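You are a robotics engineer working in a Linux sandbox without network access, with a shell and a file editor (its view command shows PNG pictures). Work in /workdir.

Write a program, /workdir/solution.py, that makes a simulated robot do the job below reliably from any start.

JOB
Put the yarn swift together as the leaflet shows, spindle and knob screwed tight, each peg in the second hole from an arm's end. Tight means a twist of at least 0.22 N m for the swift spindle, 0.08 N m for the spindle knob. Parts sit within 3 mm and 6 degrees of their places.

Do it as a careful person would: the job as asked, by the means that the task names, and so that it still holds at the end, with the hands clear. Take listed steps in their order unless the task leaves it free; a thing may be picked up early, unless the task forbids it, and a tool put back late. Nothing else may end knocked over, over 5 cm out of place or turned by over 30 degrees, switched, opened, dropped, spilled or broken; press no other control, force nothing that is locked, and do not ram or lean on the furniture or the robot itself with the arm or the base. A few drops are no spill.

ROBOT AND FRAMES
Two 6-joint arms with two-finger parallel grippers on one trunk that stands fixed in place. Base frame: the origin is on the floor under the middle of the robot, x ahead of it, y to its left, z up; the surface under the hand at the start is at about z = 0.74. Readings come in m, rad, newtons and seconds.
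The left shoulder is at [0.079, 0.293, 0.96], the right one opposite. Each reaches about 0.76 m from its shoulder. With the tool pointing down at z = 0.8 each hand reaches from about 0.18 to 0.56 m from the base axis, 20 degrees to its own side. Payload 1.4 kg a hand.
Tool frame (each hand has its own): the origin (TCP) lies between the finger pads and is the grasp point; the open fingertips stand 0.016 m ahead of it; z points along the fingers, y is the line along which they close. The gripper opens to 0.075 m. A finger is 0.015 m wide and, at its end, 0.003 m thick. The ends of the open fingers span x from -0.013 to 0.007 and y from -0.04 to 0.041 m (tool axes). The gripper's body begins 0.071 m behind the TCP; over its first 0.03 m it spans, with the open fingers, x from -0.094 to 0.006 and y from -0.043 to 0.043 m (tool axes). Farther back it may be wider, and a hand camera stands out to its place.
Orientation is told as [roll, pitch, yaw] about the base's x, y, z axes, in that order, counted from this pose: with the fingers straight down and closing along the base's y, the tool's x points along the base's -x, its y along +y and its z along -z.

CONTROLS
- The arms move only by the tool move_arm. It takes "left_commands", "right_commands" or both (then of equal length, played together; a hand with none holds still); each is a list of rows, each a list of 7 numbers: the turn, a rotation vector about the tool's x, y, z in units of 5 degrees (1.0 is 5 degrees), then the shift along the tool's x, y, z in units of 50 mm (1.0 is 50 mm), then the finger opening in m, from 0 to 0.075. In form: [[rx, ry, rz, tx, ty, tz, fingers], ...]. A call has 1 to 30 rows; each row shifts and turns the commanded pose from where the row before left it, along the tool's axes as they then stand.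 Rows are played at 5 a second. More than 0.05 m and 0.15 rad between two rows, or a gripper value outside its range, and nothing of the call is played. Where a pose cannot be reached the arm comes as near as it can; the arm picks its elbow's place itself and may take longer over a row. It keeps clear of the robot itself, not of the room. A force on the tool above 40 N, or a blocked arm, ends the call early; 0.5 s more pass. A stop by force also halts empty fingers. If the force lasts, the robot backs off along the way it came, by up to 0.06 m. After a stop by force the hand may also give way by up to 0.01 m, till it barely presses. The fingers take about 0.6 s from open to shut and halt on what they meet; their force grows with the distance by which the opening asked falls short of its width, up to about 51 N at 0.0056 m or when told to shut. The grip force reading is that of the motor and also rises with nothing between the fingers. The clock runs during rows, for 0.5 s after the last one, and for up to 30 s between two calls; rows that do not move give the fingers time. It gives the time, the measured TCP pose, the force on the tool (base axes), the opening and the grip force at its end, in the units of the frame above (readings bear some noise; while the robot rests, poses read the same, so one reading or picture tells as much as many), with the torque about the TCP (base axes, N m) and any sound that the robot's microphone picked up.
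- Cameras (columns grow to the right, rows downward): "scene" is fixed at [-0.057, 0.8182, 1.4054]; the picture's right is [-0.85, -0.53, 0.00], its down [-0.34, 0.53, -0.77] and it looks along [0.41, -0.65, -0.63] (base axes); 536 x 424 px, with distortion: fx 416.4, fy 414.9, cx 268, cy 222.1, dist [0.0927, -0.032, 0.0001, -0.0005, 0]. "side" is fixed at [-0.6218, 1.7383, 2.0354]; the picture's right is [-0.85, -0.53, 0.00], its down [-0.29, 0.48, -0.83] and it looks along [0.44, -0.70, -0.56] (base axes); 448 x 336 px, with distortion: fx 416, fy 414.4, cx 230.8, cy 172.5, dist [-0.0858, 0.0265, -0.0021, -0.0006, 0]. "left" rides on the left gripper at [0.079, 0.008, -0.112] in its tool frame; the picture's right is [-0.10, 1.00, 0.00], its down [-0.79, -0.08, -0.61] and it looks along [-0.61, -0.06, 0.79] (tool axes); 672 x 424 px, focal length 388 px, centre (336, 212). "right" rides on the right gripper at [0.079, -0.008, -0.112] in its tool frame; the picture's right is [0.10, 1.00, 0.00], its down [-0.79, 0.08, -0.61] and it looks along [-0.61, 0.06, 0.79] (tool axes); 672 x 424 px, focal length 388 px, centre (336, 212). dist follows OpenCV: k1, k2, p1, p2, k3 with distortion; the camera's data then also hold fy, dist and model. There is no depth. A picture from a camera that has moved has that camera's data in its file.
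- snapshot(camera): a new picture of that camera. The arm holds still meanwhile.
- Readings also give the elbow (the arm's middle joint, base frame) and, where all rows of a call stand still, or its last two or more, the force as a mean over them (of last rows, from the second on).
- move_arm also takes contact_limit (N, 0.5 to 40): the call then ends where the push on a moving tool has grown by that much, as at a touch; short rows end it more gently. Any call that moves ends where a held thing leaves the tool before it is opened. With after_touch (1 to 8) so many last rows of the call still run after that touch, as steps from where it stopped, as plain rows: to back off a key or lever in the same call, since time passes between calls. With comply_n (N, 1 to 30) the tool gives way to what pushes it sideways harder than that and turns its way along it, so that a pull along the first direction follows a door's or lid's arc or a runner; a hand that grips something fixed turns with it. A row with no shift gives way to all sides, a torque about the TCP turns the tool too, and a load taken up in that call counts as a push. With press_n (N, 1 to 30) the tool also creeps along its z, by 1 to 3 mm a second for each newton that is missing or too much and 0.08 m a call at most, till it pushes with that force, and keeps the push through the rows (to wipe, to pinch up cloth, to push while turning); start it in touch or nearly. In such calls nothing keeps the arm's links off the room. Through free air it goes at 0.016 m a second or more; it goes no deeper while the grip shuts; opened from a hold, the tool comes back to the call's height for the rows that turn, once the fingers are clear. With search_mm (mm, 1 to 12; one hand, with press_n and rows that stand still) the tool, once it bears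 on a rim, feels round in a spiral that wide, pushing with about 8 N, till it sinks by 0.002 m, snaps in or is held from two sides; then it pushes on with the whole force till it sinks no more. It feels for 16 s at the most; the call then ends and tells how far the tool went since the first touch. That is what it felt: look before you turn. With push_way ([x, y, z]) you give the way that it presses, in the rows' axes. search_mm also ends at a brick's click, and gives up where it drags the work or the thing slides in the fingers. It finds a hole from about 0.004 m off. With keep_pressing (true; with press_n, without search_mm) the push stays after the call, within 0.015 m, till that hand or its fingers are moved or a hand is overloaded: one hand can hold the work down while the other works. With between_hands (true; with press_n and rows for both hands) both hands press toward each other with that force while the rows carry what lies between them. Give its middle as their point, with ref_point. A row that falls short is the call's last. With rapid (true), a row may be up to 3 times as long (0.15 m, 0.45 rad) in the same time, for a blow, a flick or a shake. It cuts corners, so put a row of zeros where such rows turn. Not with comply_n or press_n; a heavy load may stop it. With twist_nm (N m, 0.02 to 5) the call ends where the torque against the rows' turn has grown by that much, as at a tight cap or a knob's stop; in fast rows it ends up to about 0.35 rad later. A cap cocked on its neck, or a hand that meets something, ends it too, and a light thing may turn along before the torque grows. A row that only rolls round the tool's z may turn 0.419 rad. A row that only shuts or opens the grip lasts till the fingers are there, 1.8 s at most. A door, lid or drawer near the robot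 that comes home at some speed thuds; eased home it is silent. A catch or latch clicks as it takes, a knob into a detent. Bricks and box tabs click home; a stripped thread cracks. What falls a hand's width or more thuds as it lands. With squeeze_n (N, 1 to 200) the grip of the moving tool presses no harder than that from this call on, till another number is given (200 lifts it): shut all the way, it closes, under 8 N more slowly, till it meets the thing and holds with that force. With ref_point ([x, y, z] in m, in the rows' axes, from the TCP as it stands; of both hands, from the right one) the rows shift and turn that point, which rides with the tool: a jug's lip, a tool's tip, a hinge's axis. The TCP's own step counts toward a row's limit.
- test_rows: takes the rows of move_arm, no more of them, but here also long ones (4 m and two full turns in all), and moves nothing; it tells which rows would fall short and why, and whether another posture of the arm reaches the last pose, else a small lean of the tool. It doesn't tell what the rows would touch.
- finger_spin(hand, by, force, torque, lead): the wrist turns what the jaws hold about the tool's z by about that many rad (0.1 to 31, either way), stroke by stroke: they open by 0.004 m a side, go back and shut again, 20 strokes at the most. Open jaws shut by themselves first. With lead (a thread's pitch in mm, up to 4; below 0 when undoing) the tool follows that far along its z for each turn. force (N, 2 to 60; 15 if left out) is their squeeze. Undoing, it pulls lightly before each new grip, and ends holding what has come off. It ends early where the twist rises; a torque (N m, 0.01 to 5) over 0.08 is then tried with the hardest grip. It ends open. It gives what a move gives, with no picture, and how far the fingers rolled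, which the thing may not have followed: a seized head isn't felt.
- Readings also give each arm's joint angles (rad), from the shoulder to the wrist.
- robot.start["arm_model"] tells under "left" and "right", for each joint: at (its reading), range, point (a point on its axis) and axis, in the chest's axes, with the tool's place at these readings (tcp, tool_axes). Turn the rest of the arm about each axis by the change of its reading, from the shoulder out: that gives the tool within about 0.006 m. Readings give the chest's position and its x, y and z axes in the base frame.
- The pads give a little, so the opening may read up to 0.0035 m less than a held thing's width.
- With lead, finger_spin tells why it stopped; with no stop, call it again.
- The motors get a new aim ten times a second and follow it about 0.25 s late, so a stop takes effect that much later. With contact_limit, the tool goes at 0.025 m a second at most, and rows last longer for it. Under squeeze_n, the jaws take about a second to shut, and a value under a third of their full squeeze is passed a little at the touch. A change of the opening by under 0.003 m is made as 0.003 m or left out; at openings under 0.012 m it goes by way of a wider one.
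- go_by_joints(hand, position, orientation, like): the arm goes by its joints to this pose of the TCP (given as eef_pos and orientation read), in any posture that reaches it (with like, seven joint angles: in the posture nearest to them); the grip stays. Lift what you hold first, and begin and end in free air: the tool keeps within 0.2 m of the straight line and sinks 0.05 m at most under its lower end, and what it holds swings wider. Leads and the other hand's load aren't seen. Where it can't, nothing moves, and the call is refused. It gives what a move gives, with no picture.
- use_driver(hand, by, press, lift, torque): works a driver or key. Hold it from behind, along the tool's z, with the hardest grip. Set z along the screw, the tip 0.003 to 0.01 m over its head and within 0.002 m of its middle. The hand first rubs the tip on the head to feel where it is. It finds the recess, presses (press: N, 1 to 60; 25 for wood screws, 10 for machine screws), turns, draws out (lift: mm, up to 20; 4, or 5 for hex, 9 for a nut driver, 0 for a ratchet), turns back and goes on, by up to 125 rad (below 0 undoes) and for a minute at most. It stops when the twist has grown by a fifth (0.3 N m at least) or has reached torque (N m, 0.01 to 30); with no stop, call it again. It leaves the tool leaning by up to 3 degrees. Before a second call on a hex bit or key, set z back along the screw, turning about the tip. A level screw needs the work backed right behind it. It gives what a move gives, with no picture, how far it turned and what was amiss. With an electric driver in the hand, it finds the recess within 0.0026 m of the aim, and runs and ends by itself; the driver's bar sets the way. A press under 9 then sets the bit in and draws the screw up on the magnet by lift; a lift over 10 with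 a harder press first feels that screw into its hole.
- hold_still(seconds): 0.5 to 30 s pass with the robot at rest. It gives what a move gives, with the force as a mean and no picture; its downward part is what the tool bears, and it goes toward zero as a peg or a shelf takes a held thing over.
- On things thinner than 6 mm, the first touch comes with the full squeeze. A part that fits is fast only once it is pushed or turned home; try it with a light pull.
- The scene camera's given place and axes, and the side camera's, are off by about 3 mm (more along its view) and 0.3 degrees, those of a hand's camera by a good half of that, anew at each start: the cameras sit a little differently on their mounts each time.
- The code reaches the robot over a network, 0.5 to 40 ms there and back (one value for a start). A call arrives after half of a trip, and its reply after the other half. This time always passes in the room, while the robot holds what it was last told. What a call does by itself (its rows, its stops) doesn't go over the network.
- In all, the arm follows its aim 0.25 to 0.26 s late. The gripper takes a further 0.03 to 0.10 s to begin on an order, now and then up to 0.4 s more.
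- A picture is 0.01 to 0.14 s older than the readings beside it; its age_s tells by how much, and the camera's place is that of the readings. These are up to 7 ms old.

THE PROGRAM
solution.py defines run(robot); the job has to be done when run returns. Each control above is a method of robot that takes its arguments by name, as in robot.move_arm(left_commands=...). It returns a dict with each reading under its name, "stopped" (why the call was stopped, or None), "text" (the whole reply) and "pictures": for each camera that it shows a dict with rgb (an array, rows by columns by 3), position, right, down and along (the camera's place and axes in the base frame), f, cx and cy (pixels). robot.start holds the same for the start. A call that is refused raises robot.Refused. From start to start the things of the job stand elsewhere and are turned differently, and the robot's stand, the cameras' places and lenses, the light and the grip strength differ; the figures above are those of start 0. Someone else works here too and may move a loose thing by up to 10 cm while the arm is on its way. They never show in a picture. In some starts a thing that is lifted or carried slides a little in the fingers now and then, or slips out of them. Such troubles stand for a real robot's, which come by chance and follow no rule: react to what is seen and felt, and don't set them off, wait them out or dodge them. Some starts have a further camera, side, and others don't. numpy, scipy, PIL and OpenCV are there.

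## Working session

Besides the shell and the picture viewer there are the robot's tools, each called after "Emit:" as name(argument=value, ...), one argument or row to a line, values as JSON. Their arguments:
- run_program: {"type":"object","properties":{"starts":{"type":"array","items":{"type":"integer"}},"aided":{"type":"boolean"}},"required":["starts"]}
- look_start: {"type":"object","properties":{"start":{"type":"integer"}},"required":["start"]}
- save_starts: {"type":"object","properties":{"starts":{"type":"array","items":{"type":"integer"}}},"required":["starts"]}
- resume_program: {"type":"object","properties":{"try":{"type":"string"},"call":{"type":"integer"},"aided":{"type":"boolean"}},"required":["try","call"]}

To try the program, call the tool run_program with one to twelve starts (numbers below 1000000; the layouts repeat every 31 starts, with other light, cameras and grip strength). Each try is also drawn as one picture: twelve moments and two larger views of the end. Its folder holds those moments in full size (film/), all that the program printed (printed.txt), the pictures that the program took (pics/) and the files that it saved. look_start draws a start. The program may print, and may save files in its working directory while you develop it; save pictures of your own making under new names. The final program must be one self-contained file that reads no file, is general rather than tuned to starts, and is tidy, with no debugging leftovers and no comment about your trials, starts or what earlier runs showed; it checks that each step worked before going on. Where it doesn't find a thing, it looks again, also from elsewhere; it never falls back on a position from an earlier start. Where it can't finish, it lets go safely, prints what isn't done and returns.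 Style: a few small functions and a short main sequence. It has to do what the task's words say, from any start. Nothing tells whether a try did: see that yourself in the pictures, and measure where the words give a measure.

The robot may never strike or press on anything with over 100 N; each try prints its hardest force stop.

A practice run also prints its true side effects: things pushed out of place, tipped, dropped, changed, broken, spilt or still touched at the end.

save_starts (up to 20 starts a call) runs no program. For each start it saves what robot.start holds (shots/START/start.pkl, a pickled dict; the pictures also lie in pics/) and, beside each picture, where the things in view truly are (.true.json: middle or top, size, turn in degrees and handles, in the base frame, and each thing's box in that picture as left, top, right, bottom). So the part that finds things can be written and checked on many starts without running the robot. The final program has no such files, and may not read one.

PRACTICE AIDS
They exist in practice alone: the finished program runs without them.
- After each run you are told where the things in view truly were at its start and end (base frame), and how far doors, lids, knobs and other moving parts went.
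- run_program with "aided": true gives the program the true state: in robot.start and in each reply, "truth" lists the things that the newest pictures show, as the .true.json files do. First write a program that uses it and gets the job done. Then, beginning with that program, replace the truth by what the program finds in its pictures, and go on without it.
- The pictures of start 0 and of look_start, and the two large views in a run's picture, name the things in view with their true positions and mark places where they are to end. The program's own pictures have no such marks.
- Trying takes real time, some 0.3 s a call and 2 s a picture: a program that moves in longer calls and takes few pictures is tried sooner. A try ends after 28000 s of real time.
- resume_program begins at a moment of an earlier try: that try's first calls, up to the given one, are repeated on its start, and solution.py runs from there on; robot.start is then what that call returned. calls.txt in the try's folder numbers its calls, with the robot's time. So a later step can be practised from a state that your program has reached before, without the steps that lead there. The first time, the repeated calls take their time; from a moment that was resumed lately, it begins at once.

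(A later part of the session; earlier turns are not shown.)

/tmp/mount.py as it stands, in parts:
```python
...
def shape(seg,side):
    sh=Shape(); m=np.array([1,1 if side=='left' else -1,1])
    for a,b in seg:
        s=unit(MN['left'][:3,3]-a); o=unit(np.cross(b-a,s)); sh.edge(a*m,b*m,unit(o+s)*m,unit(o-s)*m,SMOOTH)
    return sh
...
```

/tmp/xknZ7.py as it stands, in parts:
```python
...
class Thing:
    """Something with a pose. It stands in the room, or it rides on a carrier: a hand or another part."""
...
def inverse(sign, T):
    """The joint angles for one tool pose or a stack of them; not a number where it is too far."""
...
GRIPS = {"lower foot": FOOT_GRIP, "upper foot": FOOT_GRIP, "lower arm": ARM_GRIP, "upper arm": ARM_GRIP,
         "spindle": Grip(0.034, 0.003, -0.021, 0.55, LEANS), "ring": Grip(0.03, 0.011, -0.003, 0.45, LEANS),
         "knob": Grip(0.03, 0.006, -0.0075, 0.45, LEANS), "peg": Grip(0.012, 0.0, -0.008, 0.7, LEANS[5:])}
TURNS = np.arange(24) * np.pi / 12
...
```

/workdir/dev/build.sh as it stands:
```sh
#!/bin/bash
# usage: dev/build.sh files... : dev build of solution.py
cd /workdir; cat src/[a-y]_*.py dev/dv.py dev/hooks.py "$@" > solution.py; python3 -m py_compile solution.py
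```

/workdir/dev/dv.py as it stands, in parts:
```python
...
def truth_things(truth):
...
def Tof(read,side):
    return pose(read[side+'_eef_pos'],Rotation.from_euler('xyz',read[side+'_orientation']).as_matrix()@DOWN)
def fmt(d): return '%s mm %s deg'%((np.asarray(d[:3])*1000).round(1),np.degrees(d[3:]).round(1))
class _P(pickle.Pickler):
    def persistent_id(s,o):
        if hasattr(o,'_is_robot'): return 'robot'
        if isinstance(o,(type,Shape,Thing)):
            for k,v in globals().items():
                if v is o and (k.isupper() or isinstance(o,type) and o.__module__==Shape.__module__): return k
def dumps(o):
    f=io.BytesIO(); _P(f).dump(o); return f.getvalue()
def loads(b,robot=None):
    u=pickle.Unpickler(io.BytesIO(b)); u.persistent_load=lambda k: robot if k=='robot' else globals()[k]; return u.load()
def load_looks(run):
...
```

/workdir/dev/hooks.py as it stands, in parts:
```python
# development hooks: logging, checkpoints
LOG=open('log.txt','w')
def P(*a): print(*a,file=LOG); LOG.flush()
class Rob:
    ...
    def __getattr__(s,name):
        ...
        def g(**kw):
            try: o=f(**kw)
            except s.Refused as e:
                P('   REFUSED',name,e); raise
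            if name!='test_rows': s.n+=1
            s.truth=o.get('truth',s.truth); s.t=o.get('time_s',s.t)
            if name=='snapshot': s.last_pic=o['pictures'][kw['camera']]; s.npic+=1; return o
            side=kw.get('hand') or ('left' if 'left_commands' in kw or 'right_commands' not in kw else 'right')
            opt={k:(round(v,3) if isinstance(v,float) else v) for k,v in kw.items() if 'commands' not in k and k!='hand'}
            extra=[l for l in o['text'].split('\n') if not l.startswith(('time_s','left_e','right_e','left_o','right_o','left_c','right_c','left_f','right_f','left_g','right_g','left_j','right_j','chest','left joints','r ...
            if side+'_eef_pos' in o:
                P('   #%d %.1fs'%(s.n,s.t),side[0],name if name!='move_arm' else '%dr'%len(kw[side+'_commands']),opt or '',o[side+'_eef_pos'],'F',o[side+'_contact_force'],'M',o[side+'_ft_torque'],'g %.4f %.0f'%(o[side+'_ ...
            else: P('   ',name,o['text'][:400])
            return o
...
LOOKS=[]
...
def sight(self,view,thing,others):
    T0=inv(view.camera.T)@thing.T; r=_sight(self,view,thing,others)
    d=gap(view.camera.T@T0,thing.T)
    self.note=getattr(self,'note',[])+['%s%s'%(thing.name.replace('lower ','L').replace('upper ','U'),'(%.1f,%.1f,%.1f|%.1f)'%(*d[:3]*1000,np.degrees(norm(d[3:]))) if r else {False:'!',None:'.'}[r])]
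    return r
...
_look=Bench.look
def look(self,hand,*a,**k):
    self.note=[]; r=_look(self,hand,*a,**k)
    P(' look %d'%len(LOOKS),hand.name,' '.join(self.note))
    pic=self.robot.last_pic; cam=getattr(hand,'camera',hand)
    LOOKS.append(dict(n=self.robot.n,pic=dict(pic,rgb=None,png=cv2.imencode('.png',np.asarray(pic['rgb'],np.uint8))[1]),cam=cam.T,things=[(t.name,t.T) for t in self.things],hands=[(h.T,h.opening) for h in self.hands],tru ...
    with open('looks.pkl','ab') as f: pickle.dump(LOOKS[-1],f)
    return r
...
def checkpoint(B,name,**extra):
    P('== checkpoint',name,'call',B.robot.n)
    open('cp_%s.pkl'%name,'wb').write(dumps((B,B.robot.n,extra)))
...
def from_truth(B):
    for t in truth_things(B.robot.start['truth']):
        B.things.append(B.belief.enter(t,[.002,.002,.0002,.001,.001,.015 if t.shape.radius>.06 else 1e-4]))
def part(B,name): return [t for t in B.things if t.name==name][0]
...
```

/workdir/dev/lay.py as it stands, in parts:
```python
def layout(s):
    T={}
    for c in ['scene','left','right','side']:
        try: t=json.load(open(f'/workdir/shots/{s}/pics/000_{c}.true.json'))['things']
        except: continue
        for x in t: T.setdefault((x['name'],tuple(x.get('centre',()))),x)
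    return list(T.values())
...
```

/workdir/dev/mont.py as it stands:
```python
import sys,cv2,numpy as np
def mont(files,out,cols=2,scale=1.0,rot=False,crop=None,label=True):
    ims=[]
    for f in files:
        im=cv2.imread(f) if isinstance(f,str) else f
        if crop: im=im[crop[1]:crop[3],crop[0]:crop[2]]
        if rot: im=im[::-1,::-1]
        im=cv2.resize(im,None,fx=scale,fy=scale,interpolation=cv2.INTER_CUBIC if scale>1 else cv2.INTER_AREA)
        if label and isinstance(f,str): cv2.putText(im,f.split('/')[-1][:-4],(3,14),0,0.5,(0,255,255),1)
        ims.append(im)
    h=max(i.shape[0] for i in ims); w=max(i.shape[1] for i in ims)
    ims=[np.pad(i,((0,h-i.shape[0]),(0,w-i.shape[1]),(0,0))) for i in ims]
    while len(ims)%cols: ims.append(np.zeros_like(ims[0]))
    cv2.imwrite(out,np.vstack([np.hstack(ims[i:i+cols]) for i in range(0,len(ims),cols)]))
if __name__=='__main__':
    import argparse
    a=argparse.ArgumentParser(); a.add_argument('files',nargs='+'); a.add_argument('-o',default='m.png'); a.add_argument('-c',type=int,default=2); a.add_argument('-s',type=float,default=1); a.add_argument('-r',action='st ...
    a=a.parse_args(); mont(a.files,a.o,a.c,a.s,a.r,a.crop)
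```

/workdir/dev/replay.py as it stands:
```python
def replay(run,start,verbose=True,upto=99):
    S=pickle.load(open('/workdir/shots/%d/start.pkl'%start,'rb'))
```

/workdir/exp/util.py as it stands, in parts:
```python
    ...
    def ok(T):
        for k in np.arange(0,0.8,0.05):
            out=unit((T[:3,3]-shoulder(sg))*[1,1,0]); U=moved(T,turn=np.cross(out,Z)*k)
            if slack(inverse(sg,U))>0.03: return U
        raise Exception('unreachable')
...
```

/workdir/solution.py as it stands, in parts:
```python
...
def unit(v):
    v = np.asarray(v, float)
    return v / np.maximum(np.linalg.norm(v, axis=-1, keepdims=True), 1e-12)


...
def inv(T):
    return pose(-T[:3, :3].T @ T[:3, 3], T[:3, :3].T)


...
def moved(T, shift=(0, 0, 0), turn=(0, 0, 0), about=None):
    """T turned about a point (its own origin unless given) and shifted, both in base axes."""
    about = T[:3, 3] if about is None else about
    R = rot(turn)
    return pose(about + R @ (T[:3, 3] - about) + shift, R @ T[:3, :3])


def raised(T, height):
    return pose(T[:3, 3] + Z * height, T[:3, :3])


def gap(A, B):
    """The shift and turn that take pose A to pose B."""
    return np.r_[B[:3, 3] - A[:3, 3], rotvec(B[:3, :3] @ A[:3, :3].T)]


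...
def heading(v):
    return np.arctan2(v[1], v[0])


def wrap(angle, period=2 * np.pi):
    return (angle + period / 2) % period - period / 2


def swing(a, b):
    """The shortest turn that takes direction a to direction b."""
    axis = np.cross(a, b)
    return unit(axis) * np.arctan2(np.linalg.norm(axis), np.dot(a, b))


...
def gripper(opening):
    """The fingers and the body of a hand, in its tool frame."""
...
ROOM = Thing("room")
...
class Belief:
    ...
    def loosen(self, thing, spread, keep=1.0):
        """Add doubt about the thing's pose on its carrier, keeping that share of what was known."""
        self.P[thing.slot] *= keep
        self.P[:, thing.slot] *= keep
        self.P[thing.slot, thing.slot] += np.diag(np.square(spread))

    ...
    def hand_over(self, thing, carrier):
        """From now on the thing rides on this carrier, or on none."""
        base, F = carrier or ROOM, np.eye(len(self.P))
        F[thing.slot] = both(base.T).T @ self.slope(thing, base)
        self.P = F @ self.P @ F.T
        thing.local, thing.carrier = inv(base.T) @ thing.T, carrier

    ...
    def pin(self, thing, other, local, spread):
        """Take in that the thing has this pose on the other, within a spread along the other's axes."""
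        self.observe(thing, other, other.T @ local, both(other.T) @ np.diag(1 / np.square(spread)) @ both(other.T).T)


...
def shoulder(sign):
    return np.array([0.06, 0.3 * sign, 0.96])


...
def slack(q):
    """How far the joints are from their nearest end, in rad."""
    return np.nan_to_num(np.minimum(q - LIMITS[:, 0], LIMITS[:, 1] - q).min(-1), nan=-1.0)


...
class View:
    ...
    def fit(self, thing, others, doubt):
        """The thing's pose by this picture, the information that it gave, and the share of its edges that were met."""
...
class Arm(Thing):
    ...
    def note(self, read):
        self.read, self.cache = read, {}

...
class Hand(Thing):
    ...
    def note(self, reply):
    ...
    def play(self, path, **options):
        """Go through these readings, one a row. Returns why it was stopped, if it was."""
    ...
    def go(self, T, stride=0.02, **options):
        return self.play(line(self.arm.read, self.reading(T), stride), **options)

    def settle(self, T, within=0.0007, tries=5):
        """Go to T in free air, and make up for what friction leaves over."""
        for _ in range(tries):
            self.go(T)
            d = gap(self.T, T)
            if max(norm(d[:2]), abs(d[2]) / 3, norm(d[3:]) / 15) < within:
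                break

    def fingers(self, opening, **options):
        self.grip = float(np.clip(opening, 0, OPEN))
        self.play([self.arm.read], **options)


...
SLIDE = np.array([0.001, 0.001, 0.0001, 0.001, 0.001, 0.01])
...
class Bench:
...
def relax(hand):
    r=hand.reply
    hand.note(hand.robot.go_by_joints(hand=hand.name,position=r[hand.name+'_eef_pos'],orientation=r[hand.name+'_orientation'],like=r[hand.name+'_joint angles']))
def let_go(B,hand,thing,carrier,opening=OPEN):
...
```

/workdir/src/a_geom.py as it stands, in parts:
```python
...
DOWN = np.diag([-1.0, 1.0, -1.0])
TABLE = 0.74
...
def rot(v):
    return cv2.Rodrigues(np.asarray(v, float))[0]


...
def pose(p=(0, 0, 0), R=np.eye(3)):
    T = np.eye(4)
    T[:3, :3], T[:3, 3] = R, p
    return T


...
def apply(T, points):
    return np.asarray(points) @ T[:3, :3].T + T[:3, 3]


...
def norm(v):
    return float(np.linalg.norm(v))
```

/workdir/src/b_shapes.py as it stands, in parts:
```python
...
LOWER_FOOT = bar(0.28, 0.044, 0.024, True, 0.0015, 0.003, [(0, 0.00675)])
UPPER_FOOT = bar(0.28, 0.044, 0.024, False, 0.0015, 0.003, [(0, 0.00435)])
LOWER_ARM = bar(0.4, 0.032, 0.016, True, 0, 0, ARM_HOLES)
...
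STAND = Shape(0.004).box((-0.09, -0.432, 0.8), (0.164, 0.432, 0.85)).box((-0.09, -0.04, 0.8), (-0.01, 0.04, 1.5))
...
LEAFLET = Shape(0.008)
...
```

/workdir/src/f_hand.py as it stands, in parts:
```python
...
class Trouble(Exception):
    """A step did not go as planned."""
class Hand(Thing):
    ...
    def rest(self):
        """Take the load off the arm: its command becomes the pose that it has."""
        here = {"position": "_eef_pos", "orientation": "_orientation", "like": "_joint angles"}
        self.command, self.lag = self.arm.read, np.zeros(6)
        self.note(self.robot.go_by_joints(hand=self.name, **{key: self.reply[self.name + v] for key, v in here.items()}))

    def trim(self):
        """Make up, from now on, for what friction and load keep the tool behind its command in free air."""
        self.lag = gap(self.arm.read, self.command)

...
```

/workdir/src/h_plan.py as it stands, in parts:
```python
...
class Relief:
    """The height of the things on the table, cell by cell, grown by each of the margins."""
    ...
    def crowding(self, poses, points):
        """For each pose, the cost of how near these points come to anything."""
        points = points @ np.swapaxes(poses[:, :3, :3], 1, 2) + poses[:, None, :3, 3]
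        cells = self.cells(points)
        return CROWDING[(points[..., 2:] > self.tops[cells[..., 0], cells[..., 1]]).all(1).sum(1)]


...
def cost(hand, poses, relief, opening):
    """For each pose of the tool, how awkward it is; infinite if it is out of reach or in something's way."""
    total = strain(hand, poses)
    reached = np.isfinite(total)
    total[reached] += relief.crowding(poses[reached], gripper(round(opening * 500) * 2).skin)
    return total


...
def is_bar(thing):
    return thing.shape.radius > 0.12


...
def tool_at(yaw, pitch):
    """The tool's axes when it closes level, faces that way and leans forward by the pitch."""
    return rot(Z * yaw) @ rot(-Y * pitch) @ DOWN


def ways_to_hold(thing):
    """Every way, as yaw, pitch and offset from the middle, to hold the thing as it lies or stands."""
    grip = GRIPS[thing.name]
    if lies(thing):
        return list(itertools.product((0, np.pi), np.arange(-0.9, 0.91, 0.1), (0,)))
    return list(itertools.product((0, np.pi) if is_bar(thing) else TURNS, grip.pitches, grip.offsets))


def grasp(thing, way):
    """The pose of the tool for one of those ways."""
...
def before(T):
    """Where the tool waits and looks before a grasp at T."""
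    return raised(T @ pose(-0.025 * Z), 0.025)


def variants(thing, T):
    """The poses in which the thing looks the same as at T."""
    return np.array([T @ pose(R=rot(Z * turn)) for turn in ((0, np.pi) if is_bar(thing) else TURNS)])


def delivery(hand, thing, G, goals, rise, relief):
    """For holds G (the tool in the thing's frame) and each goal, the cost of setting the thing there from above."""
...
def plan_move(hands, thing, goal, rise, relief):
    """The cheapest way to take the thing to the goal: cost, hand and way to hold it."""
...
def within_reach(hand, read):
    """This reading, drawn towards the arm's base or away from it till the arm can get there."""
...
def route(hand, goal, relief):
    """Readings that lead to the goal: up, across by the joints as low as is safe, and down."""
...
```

```bash
cd /workdir; cat >> dev/lay.py <<'E'
class FakeArm: local=np.zeros(18)
class FakeHand:
    def __init__(s,sign): s.sign=sign; s.name='left' if sign>0 else 'right'; s.T=pose([.3,.3*sign,.95],DOWN); s.arm=FakeArm()
    def joints(s,poses): return inverse(s.sign,poses)
    def __repr__(s): return s.name[0]
def fixtures(truth):
    l=[t for t in truth if t['name']=='leaflet']
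    return [Thing('stand',STAND)]+[Thing('leaflet',LEAFLET,pose([*t['centre'][:2],TABLE],rot(Z*np.radians(t['yaw']+90)))) for t in l]
E
cat dev/lay.py - <<'E' | dev/x.sh
H=[FakeHand(1),FakeHand(-1)]; ims=[]
for s in range(31):
    tr=layout(s); th=truth_things(tr); fx=fixtures(tr); t0=time.time()
    rel=Relief([t for t in th if 'foot' not in t.name]+fx)
    S=np.array([pose([x,y,0.752],rot(Z*a)) for x in np.arange(.32,.52,.015) for y in np.arange(-.1,.5,.02) for a in np.arange(6)*np.pi/12])
    Q=pose(R=rot(Z*np.pi/2)); up=pose(Z*.062)
    pts=np.vstack([LOWER_FOOT.skin,apply(Q,UPPER_FOOT.skin),apply(up,LOWER_ARM.skin),apply(up@Q,LOWER_ARM.skin)])
    c=rel.crowding(S,pts); ok=c<1
    p=S[:,:3,3]; dl=np.linalg.norm(p[:,:2]-[.06,.3],axis=1); dr=np.linalg.norm(p[:,:2]-[.06,-.3],axis=1)
    ok&=np.minimum(dl,dr)<.43
    out='%d n=%d '%(s,ok.sum())
    if ok.any(): i=np.flatnonzero(ok)[dr[ok].argmin()]; out+='dr %.2f %s'%(dr[i],p[i,:2].round(2))
    # who can pick what
    for t in th:
        if t.name=='block': continue
        r=Relief([u for u in th if u is not t and not(t.name=='peg' and u.name=='spindle')]+fx); ways=ways_to_hold(t); P_=np.array([grasp(t,w) for w in ways]); W=np.array([before(T) for T in P_])
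        o=''
        for h in H:
            k=cost(h,P_,r,GRIPS[t.name].opening)+cost(h,W,r,GRIPS[t.name].opening)/3
            if np.isfinite(k).any(): o+=h.name[0] if k.min()>3 else h.name[0].upper()
        out+=' %s:%s'%(t.name[0]+t.name[-1] if ' ' in t.name else t.name[:2],o or '---')
    print(out,'%.1fs'%(time.time()-t0))
E
```

```text
0 n=353 dr 0.61 [0.46 0.16] lt:LR ut:L ri:LR lm:LR um:LR pe:LR pe:LR pe:LR pe:LR sp:LR kn:LR 1.7s
1 n=281 dr 0.45 [0.38 0.02] lt:LR ut:L ri:LR lm:LR um:LR pe:R pe:R pe:R pe:R sp:LR kn:LR 1.2s
2 n=615 dr 0.49 [0.37 0.08] lt:LR ut:L ri:R lm:L um:LR pe:LR pe:LR pe:LR pe:LR sp:L kn:LR 1.3s
3 n=231 dr 0.53 [0.43 0.08] lt:LR ut:L ri:LR lm:LR um:LR pe:LR pe:R pe:R pe:R sp:L kn:LR 0.9s
4 n=278 dr 0.58 [0.44 0.14] lt:LR ut:L ri:R lm:LR um:LR pe:LR pe:LR pe:R pe:R sp:--- kn:LR 1.2s
5 n=318 dr 0.59 [0.38 0.2 ] lt:L ut:L ri:LR lm:L um:LR pe:LR pe:LR pe:LR pe:LR sp:LR kn:LR 1.2s
6 n=36 dr 0.50 [0.38 0.08] lt:LR ut:L ri:LR lm:LR um:LR pe:LR pe:R pe:R pe:R sp:--- kn:LR 1.1s
7 n=567 dr 0.49 [0.4  0.06] lt:LR ut:L ri:LR lm:LR um:LR pe:LR pe:LR pe:R pe:R sp:LR kn:LR 1.2s
8 n=491 dr 0.63 [0.44 0.2 ] lt:LR ut:L ri:LR lm:--- um:LR pe:LR pe:LR pe:R pe:R sp:LR kn:LR 1.3s
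9 n=231 dr 0.62 [0.37 0.24] lt:L ut:L ri:LR lm:L um:LR pe:LR pe:LR pe:LR pe:LR sp:LR kn:LR 1.2s
10 n=451 dr 0.52 [0.37 0.12] lt:LR ut:L ri:LR lm:LR um:LR pe:LR pe:LR pe:R pe:R sp:R kn:LR 1.7s
11 n=246 dr 0.51 [0.38 0.1 ] lt:LR ut:L ri:LR lm:LR um:LR pe:LR pe:LR pe:LR pe:R sp:--- kn:LR 1.0s
12 n=290 dr 0.51 [0.38 0.1 ] lt:LR ut:L ri:LR lm:LR um:LR pe:LR pe:LR pe:LR pe:R sp:LR kn:LR 1.2s
13 n=315 dr 0.62 [0.37 0.24] lt:L ut:L ri:LR lm:L um:LR pe:LR pe:LR pe:LR pe:R sp:L kn:LR 1.3s
14 n=119 dr 0.55 [0.44 0.1 ] lt:LR ut:LR ri:LR lm:LR um:LR pe:LR pe:LR pe:LR pe:R sp:--- kn:LR 1.2s
15 n=18 dr 0.68 [0.38 0.3 ] lt:L ut:L ri:LR lm:L um:LR pe:LR pe:LR pe:LR pe:LR sp:LR kn:L 1.3s
16 n=0  lt:LR ut:L ri:LR lm:LR um:LR pe:LR pe:LR pe:R pe:R sp:R kn:LR 1.0s
17 n=494 dr 0.54 [0.38 0.14] lt:L ut:L ri:L lm:L um:LR pe:LR pe:LR pe:LR pe:LR sp:LR kn:L 1.3s
18 n=547 dr 0.50 [0.38 0.08] lt:LR ut:L ri:LR lm:L um:LR pe:LR pe:LR pe:LR pe:R sp:LR kn:LR 1.1s
19 n=175 dr 0.53 [0.43 0.08] lt:LR ut:L ri:LR lm:L um:LR pe:LR pe:R pe:R pe:R sp:--- kn:LR 1.3s
20 n=575 dr 0.55 [0.41 0.12] lt:LR ut:L ri:LR lm:--- um:LR pe:LR pe:LR pe:LR pe:R sp:R kn:LR 1.2s
21 n=218 dr 0.48 [0.38 0.06] lt:LR ut:LR ri:L lm:LR um:LR pe:LR pe:LR pe:R pe:R sp:--- kn:LR 1.3s
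22 n=141 dr 0.64 [0.38 0.26] lt:L ut:L ri:LR lm:L um:LR pe:LR pe:LR pe:LR pe:LR sp:L kn:LR 1.1s
23 n=80 dr 0.64 [0.38 0.26] lt:L ut:L ri:LR lm:L um:LR pe:LR pe:LR pe:LR pe:LR sp:L kn:LR 1.3s
24 n=53 dr 0.64 [0.43 0.22] lt:L ut:--- ri:LR lm:LR um:LR pe:LR pe:LR pe:LR pe:R sp:L kn:LR 1.1s
25 n=154 dr 0.63 [0.47 0.18] lt:--- ut:L ri:LR lm:LR um:LR pe:LR pe:R pe:LR pe:R sp:R kn:LR 0.9s
26 n=88 dr 0.66 [0.41 0.26] lt:L ut:L ri:L lm:L um:LR pe:LR pe:LR pe:LR pe:LR sp:--- kn:LR 0.8s
27 n=5 dr 0.60 [0.4 0.2] lt:L ut:L ri:LR lm:L um:LR pe:LR pe:LR pe:LR pe:R sp:lR kn:LR 0.8s
28 n=11 dr 0.52 [0.41 0.08] lt:LR ut:L ri:L lm:L um:LR pe:LR pe:LR pe:LR pe:R sp:--- kn:LR 0.9s
29 n=96 dr 0.53 [0.38 0.12] lt:LR ut:L ri:LR lm:LR um:LR pe:LR pe:R pe:R pe:R sp:LR kn:L 0.7s
30 n=37 dr 0.61 [0.41 0.2 ] lt:L ut:L ri:L lm:L um:LR pe:LR pe:R pe:LR pe:R sp:L kn:LR 0.7s
```

```bash
cd /workdir; cat > src/i_steps.py <<'E'


# ---------------------------------------------------------------- taking, carrying and fitting parts

def obstacles(bench, *but):
    return Relief([thing for thing in bench.things + bench.fixtures if thing not in but])


def travel(bench, hand, T):
    """Bring the tool to T, after getting the other hand out of the way."""
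    for other in bench.hands:
        park = pose([0.17, 0.56 * other.sign, 0.95], tool_at(1.15 * other.sign, 0.1))
        if other is not hand and norm(other.p - park[:3, 3]) > 0.08:
            other.lag = np.zeros(6)
            other.play(route(other, park, obstacles(bench)))
    hand.lag = np.zeros(6)
    hand.play(route(hand, T, obstacles(bench, hand.held)))


def must_see(bench, hand, *things):
    seen = bench.look(hand)
    for thing in things:
        if seen.get(thing) is False:
            raise Trouble(f"the {thing.name} is not where it was")


def reach_for(bench, hand, thing, way):
    """Put the open fingers round the thing."""
    hand.grip = GRIPS[thing.name].opening
    travel(bench, hand, before(grasp(thing, way)))
    must_see(bench, hand, thing)
    hand.trim()
    hand.go(raised(grasp(thing, way), 0.02), raised(grasp(thing, way), 0.005))
    must_see(bench, hand, thing)
    hand.settle(grasp(thing, way), 0.001, tries=2)


def close_on(bench, hand, thing):
    hand.fingers(0)
    if abs(hand.opening - GRIPS[thing.name].width) > 0.004:
        raise Trouble(f"the fingers have not closed on the {thing.name}")
    bench.belief.hand_over(thing, hand)
    hand.held, local = thing, thing.local
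    axis = local[:3, 0 if is_bar(thing) else 2]
    local = moved(local, -Y * local[1, 3], swing(axis, unit(axis * [1, 0, 1])))
    if is_bar(thing):
        local = moved(local, turn=swing(local[:3, 1], Y * np.sign(local[1, 1])))
    bench.belief.loosen(thing, [0.0007, 0.003, 0.0007, 0.03, 0.015, 0.03])
    bench.belief.pin(thing, hand, local, [1, 0.0007, 1, 0.008, 1, 0.008])


def take(bench, hand, thing, way):
    reach_for(bench, hand, thing, way)
    close_on(bench, hand, thing)
    hand.go(raised(hand.T, 0.012), within_reach(hand, raised(hand.T, 0.035)), stride=0.012)
    must_see(bench, hand, thing)


def let_go(bench, hand, carrier=None):
    thing, hand.held = hand.held, None
    hand.fingers(hand.opening + 0.014)
    bench.belief.hand_over(thing, carrier)
    bench.belief.loosen(thing, [0.001] * 3 + [0.01] * 3)


def withdraw(bench, hand):
    hand.go(raised(hand.T, 0.02), within_reach(hand, before(hand.T)))
    return bench.look(hand)


def best_variant(bench, hand, goal, rise):
    thing = hand.held
    goals = variants(thing, goal)
    costs = delivery(hand, thing, inv(thing.local)[None], goals, rise, obstacles(bench, thing))[0]
    if not np.isfinite(costs.min()):
        raise Trouble(f"the {thing.name} can't be brought to its place as it is held")
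    return goals[costs.argmin()]


def set_down(bench, hand, goal):
    """Put the held thing on the table."""
    thing = hand.held
    goal = best_variant(bench, hand, goal, 0.02)
    travel(bench, hand, raised(goal, 0.02) @ inv(thing.local))
    must_see(bench, hand, thing)
    hand.trim()
    hand.go(raised(goal, -0.002) @ inv(thing.local), stride=0.007)
    let_go(bench, hand)
    bench.belief.pin(thing, ROOM, goal, [1, 1, 0.0002, 0.002, 0.002, 1])
    withdraw(bench, hand)


class Joint(NamedTuple):
    """Where a part goes on its base."""
    base: Thing
    seat: np.ndarray
    entry: float  # how far above its seat the part begins to engage
    mouth: float = 0.0  # where on the part's axis that happens
    male: bool = False
    rest: float = 0.0  # how far above its seat it stays until it is screwed down


def height(thing, joint):
    return (inv(joint.base.T @ joint.seat) @ thing.T)[2, 3]


def cross_lap(bench, hand, joint):
    """Lay the held foot into the other's notch: tilted, so that first one pair of walls and then the other find each other."""
    thing, base = hand.held, joint.base
    seat = inv(base.T) @ best_variant(bench, hand, base.T @ joint.seat, 0.04)
    along = (base.T @ seat)[:3, 0] * np.sign(inv(thing.local)[0, 3])
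    across = np.cross(Z, along)

    def at(u, v, h, pitch, roll):
        turn = np.radians(across * pitch - along * roll)
        return moved(base.T @ seat, (along * u + across * v + Z * h) / 1000, turn) @ inv(thing.local)

    travel(bench, hand, at(3, -26, 38, 6, 0))
    must_see(bench, hand, thing, base)
    hand.trim()
    hand.go(at(3, -12, 29, 6, 0))
    must_see(bench, hand, thing, base)
    hand.settle(at(3, -12, 28, 6, 0), 0.0012, tries=2)
    hand.go(at(3, -12, 21, 6, 0), at(-2.5, -12, 20.5, 6, 0), at(-2, -12, 16, 4, 3), at(0, -12, 10.5, 0, 8), stride=0.007)
    bench.belief.loosen(base, SLIDE)
    must_see(bench, hand, thing)
    NOTE(bench, 'lap1', thing, base.T @ seat)
    if height(thing, joint) < 0.015:
        hand.go(at(0, 3.5, 10.5, 0, 8), at(0, 3.5, 6, 0, 4), at(0, 1.5, 2, 0, 0), at(0, 0, -2, 0, 0), stride=0.007)
        bench.belief.loosen(base, SLIDE)
        must_see(bench, hand, thing)
        NOTE(bench, 'lap2', thing, base.T @ seat)
    return height(thing, joint) < 0.003


def plug(bench, hand, joint):
    """Put the held part's tenon into its hole, or its hole on the pin."""
    thing, base = hand.held, joint.base
    seat = inv(base.T) @ best_variant(bench, hand, base.T @ joint.seat, joint.entry + 0.02)
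    side = (base.T @ seat @ inv(thing.local))[:3, 1]

    def at(shift, h, tilt=0.0):
        T = moved(base.T @ seat, side * shift / 1000 + Z * (joint.entry + h / 1000))
        turn = np.cross(Z, side) * np.radians(tilt if joint.male else -tilt)
        return moved(T, turn=turn, about=apply(T, Z * joint.mouth)) @ inv(thing.local)

    travel(bench, hand, at(-25 * (not joint.male), 18))
    must_see(bench, hand, thing, base)
    for attempt in range(4):
        tilt = 9 * ((attempt + MODE) % 2)
        start = -tilt / 6
        hand.trim()
        hand.go(at(start, 5, tilt))
        must_see(bench, hand, thing)
        hand.settle(at(start, 3, tilt), 0.0006)
        NOTE(bench, 'hover %d' % tilt, thing, at(0, 0) @ thing.local, joint.mouth)
        if tilt:
            hand.go(at(start, -3, tilt), at(3.5, -3.5, tilt), at(3.5, -5, tilt / 2), at(1.5, -6), at(0, -7), stride=0.005)
        else:
            hand.go(at(0, -7), stride=0.004)
        bench.belief.loosen(root(base), SLIDE / 2)
        must_see(bench, hand, thing)
        NOTE(bench, 'pressed', thing, at(0, 0) @ thing.local, joint.mouth)
        if height(thing, joint) < joint.entry - 0.003:
            hand.go(at(0, (joint.rest - joint.entry) * 1000 - 3), stride=0.006)
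            must_see(bench, hand, thing)
            NOTE(bench, 'home', thing, base.T @ seat)
            return True
        hand.go(at(0, 5))
    return False


def root(thing):
    return root(thing.carrier) if thing.carrier else thing


def screw(bench, thing, joint, torque):
    """Turn the part from above till it is tight."""
    relief = obstacles(bench, thing)
    plans = []
    for hand in bench.hands:
        poses = np.array([grasp(thing, (yaw, 0, 0)) for yaw in TURNS])
        costs = cost(hand, poses, relief, GRIPS[thing.name].opening) + np.nan_to_num(np.abs(hand.joints(poses)[:, 5]))
        plans.append((costs.min() + norm(hand.p - thing.p), hand.name, hand, (TURNS[costs.argmin()], 0, 0)))
    _, _, hand, way = min(plans)
    reach_for(bench, hand, thing, way)
    for _ in range(4):
        hand.note(bench.robot.finger_spin(hand=hand.name, by=20, force=20, torque=torque, lead=1.25))
        text = hand.reply["text"]
        hand.rest()
        bench.belief.loosen(root(thing), SLIDE * 3)
        bench.belief.loosen(thing, [0.0003, 0.0003, 0.003, 0.005, 0.005, 0])
        bench.look(hand)
        NOTE(bench, 'screwed', thing, joint.base.T @ joint.seat)
        if height(thing, joint) < 0.0012:
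            break
    hand.grip = hand.opening + 0.006
    withdraw(bench, hand)


def mount(bench, thing, joint, fit=plug):
    for _ in range(2):
        total, hand, way = plan_move(bench.hands, thing, joint.base.T @ joint.seat, joint.entry + 0.02, obstacles(bench, thing))
        P('PLAN', thing.name, total, hand and hand.name, way)
        if hand is None:
            raise Trouble("no plan")
        take(bench, hand, thing, way)
        done = any(fit(bench, hand, joint) for _ in range(2))
        let_go(bench, hand, joint.base)
        withdraw(bench, hand)
        NOTE(bench, 'left', thing, joint.base.T @ joint.seat)
        if done:
            return
        raise Trouble("not in")
E
python3 - <<'E'
s=open('/workdir/dev/hooks.py').read()
s=s.replace("    self.note=[]; r=_look(self,hand,*a,**k)","    self.note=[]; state=dumps(self); r=_look(self,hand,*a,**k)")
s=s.replace("LOOKS.append(dict(n=","LOOKS.append(dict(state=state,n=").replace("pickle.dump(LOOKS[-1],f)","pickle.dump(LOOKS[-1],f); LOOKS[-1]=None")
s=s.replace("""'(%.1f,%.1f,%.1f|%.1f)'%(*d[:3]*1000,np.degrees(norm(d[3:]))) if r""","""('(%.0f,%.0f,%.0f|%.1f)'%(*d[:3]*1000,np.degrees(norm(d[3:]))) if norm(d[:3])>.001 or norm(d[3:])>.01 else '') if r""")
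s+='''def NOTE(B,tag,t,T,mouth=0):
    d=gap(T@pose(Z*mouth),t.T@pose(Z*mouth)); tr=[u for u in truth_things(B.robot.truth or []) if u.name==t.name or 'arm' in t.name and 'arm' in u.name]
    u=min(tr,key=lambda u:norm(u.p-t.p)) if tr else None
    P('>>',t.name,tag,'off',(d[:3]*1000).round(1),'tilt',np.degrees(swing(T[:3,2],t.T[:3,2]))[:2].round(1),'yaw %.1f'%wrap(np.degrees(d[5]),180) if t.shape.radius>.12 else '', 'true %s y%.0f est-true %s'%(u.p.round(3).tolist(),np.degrees(heading(u.T[:3,0])),((t.p-u.p)*1000).round(1)) if u else '')
START=int(os.getcwd().split('start')[-1]) if 'start' in os.getcwd() else 0
'''
s=s.replace("[.002,.002,.0002,.001,.001,.015 if t.shape.radius>.06 else 1e-4]))","[.002,.002,.0002,.001,.001,.015 if t.shape.radius>.06 or abs(t.T[2,2])<.6 else 1e-4]))\n    B.fixtures+=[Thing('leaflet',LEAFLET,pose([*t['centre'][:2],TABLE],rot(Z*np.radians(t['yaw']+90)))) for t in layout(START%31) if t['name']=='leaflet']")
s=s.replace("truth_things(B.robot.start['truth'])","truth_things(layout(START%31))")
s=s.replace("LOG=open('log.txt','w')","LOG=open('log.txt','w')\nexec(open('/workdir/dev/lay.py').read())")
open('/workdir/dev/hooks.py','w').write(s)
s=open('/workdir/dev/dv.py').read()
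s=s.replace("if isinstance(o,(type,Shape,Thing)):","if isinstance(o,Shape) and len(o.edges)==0 and len(o.hulls)==8: return ('gripper',round(o.hulls[4][1][:,1].max()*-2000))\n        if isinstance(o,(type,Shape,Thing)):")
s=s.replace("robot if k=='robot' else globals()[k]","robot if k=='robot' else gripper(k[1]) if isinstance(k,tuple) else globals()[k]")
open('/workdir/dev/dv.py','w').write(s)
E
cat > exp/e5.py <<'E'
MODE=START//31%2
def choose_site(B):
    rel=obstacles(B,part(B,'lower foot'),part(B,'upper foot'))
    S=np.array([pose([x,y,0.752],rot(Z*a)) for x in np.arange(.35,.52,.015) for y in np.arange(-.1,.5,.02) for a in np.arange(12)*np.pi/12])
    Q=pose(R=rot(Z*np.pi/2)); up=pose(Z*.062)
    pts=np.vstack([LOWER_FOOT.skin,apply(Q,UPPER_FOOT.skin),apply(up,LOWER_ARM.skin),apply(up@Q,LOWER_ARM.skin)])
    c=rel.crowding(S,pts)+Relief([part(B,'upper foot')]).crowding(S,LOWER_FOOT.skin); p=S[:,:3,3]
    c+=10*np.linalg.norm(p[:,:2]-[.36,0.0],axis=1)+.2*np.abs(wrap(np.arctan2(S[:,1,0],S[:,0,0])-heading(part(B,'lower foot').T[:3,0]),np.pi))
    return S[c.argmin()]
def run(robot):
    B=Bench(Rob(robot)); from_truth(B); L,R=B.hands
    B.look(L); B.look(R)
    lf,uf,sp,ring,la,ua,kn=[part(B,n) for n in ('lower foot','upper foot','spindle','ring','lower arm','upper arm','knob')]
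    Q=rot(Z*np.pi/2)
    try:
        site=choose_site(B); P('site',site[:3,3],np.degrees(heading(site[:3,0])))
        total,hand,way=plan_move(B.hands,lf,site,0.02,obstacles(B,lf)); P('PLAN',total,hand.name,way)
        take(B,hand,lf,way); set_down(B,hand,site)
        mount(B,uf,Joint(lf,pose(R=Q),0.021),cross_lap); B.belief.pin(uf,lf,min(variants(uf,pose(R=Q)),key=lambda T:norm(gap(T,uf.local))),[.0003]*3+[.003]*3); checkpoint(B,'feet')
        j=Joint(lf,pose(Z*.037),0.02,-0.045,True,0.009); mount(B,sp,j); checkpoint(B,'spindle_in')
        screw(B,sp,j,0.3); checkpoint(B,'spindle')
        mount(B,ring,Joint(sp,pose(Z*.0117),0.0383,-0.005)); checkpoint(B,'ring')
        s=inv(sp.T)@lf.T@pose(Z*.0617,Q); s[:2,3]=0
        mount(B,la,Joint(sp,s,0.0283,-0.008)); checkpoint(B,'la')
        mount(B,ua,Joint(la,pose(R=Q),0.0203,0.0)); checkpoint(B,'ua')
        j=Joint(sp,pose(Z*.0442),0.0123,-0.0115,False,0.008); mount(B,kn,j); checkpoint(B,'knob_on')
        screw(B,kn,j,0.12); checkpoint(B,'knob')
        holes=sorted([Joint(a,pose([x,0,.043]),0.014,-0.049,True) for a in (la,ua) for x in (-.14,.14)],key=lambda j:-norm((j.base.T@j.seat)[:3,3]-shoulder(-1)))
        pegs=[t for t in B.things if t.name=='peg']
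        for j in holes:
            peg=min(pegs,key=lambda t:plan_move(B.hands,t,j.base.T@j.seat,0.03,obstacles(B,t))[0]); pegs.remove(peg)
            try: mount(B,peg,j); checkpoint(B,'peg%d'%len(pegs))
            except Trouble as e:
                if 'no plan' not in str(e): raise
    except Trouble as e:
        P('TROUBLE',e); checkpoint(B,'trouble')
E
dev/build.sh exp/e5.py
cat > dev/fake.py <<'E'
# a kinematic stand-in: perfect motion, no pictures; for catching errors in the planning code
import sys,os,pickle,numpy as np,importlib.util,time
s=int(sys.argv[1]); d='/tmp/fake_start%d'%s; os.makedirs(d,exist_ok=True); os.chdir(d)
ns={'__name__':'sol'}; import types; m=types.ModuleType('sol'); sys.modules['sol']=m; exec(open('/workdir/solution.py').read(),m.__dict__)
globals().update({k:v for k,v in m.__dict__.items() if not k.startswith('__')})
class Fake:
    Refused=RuntimeError
    def __init__(f):
        f.start=pickle.load(open('/workdir/shots/%d/start.pkl'%(s%31),'rb')); f.T={k:Tof(f.start,k) for k in('left','right')}; f.o={k:.075 for k in f.T}; f.t=0; f.B=None
    def reply(f):
        r=dict(stopped=None,text='',time_s=f.t)
        for k,T in f.T.items():
            r.update({k+'_eef_pos':T[:3,3].round(4).tolist(),k+'_orientation':Rotation.from_matrix(T[:3,:3]@DOWN.T).as_euler('xyz').tolist(),k+'_contact_force':[0,0,0],k+'_ft_torque':[0,0,0],k+'_opening':f.o[k],k+'_gripper_force':0,k+'_joint angles':[0]*7})
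        return r
    def move_arm(f,left_commands=None,right_commands=None,**kw):
        for k,rows in(('left',left_commands),('right',right_commands)):
            for r in rows or []:
                assert norm(r[3:6])<=1.0001 and norm(np.radians(np.array(r[:3])*5))<=.1501 or kw.get('rapid') or norm(r[:2])+norm(r[3:6])<1e-9,r
                f.T[k]=f.T[k]@pose(np.array(r[3:6])*.05,rot(np.radians(np.array(r[:3])*5)))
                q=inverse(1 if k=='left' else -1,f.T[k])
                if slack(q)<0: P('UNREACHABLE',q)
                if r[6]>0: f.o[k]=r[6]
                elif f.o[k]>0 and not f.hand(k).held: f.o[k]-=.02
        f.t+=.5+.2*len(left_commands or right_commands); return f.reply()
    def hand(f,k): return f.B.hands[k=='right']
    def go_by_joints(f,**kw): f.t+=.9; return f.reply()
    def finger_spin(f,**kw): f.t+=20; return f.reply()
F=Fake()
def look(B,hand,*a,**k): F.B=B; return {t:True for t in B.things}
m.Bench.look=look; m.Bench.sight=lambda *a:True
t=time.time(); m.run(F); print(s,'robot %.0f s, cpu %.0f s'%(F.t,time.time()-t))
E
for s in 17 2 7; do OMP_NUM_THREADS=1 python3 dev/fake.py $s; grep "PLAN\|TROUB\|site\|UNRE" /tmp/fake_start$s/log.txt; done
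```

```text
17 robot 370 s, cpu 16 s
site [0.4  0.14 0.75] 150.0
PLAN 0.6308239834682923 left (0, 0.15, 0)
PLAN upper foot 1.5842477281040015 left (3.141592653589793, 0.3, 0.05)
PLAN spindle 4.591649519015598 left (np.float64(0.0), 0.6, 0.0)
PLAN ring 2.39835546348142 left (np.float64(0.0), 0.45, 0.0)
PLAN lower arm 1.3927624304308206 left (3.141592653589793, 0.15, 0.031)
PLAN upper arm 1.9394140918851628 left (0, 0.15, 0.07)
PLAN knob 0.9745385377139203 left (np.float64(5.759586531581287), 0.3, 0.0)
PLAN peg 0.6856764018503982 left (np.float64(6.021385919380436), 0.75, 0.0)
PLAN peg 0.5506060747259013 left (np.float64(5.235987755982989), 0.6, 0.0)
PLAN peg 0.6274082267974475 right (np.float64(1.5707963267948966), 0.75, 0.0)
PLAN peg 0.517894536488735 right (np.float64(0.2617993877991494), 0.75, 0.0)
2 robot 39 s, cpu 4 s
site [0.36 0.08 0.75] 150.0
PLAN 0.5357610140370594 left (0, 0.3, 0)
PLAN upper foot 1.4377100132817873 left (0, 0.3, 0.05)
PLAN spindle inf None None
TROUBLE no plan
7 robot 30 s, cpu 4 s
site [0.41 0.06 0.75] 0.0
PLAN 0.4583636734574653 left (0, 0.3, 0)
PLAN upper foot 1.462567747944659 left (3.141592653589793, 0.3, 0.05)
PLAN spindle inf None None
TROUBLE no plan
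```

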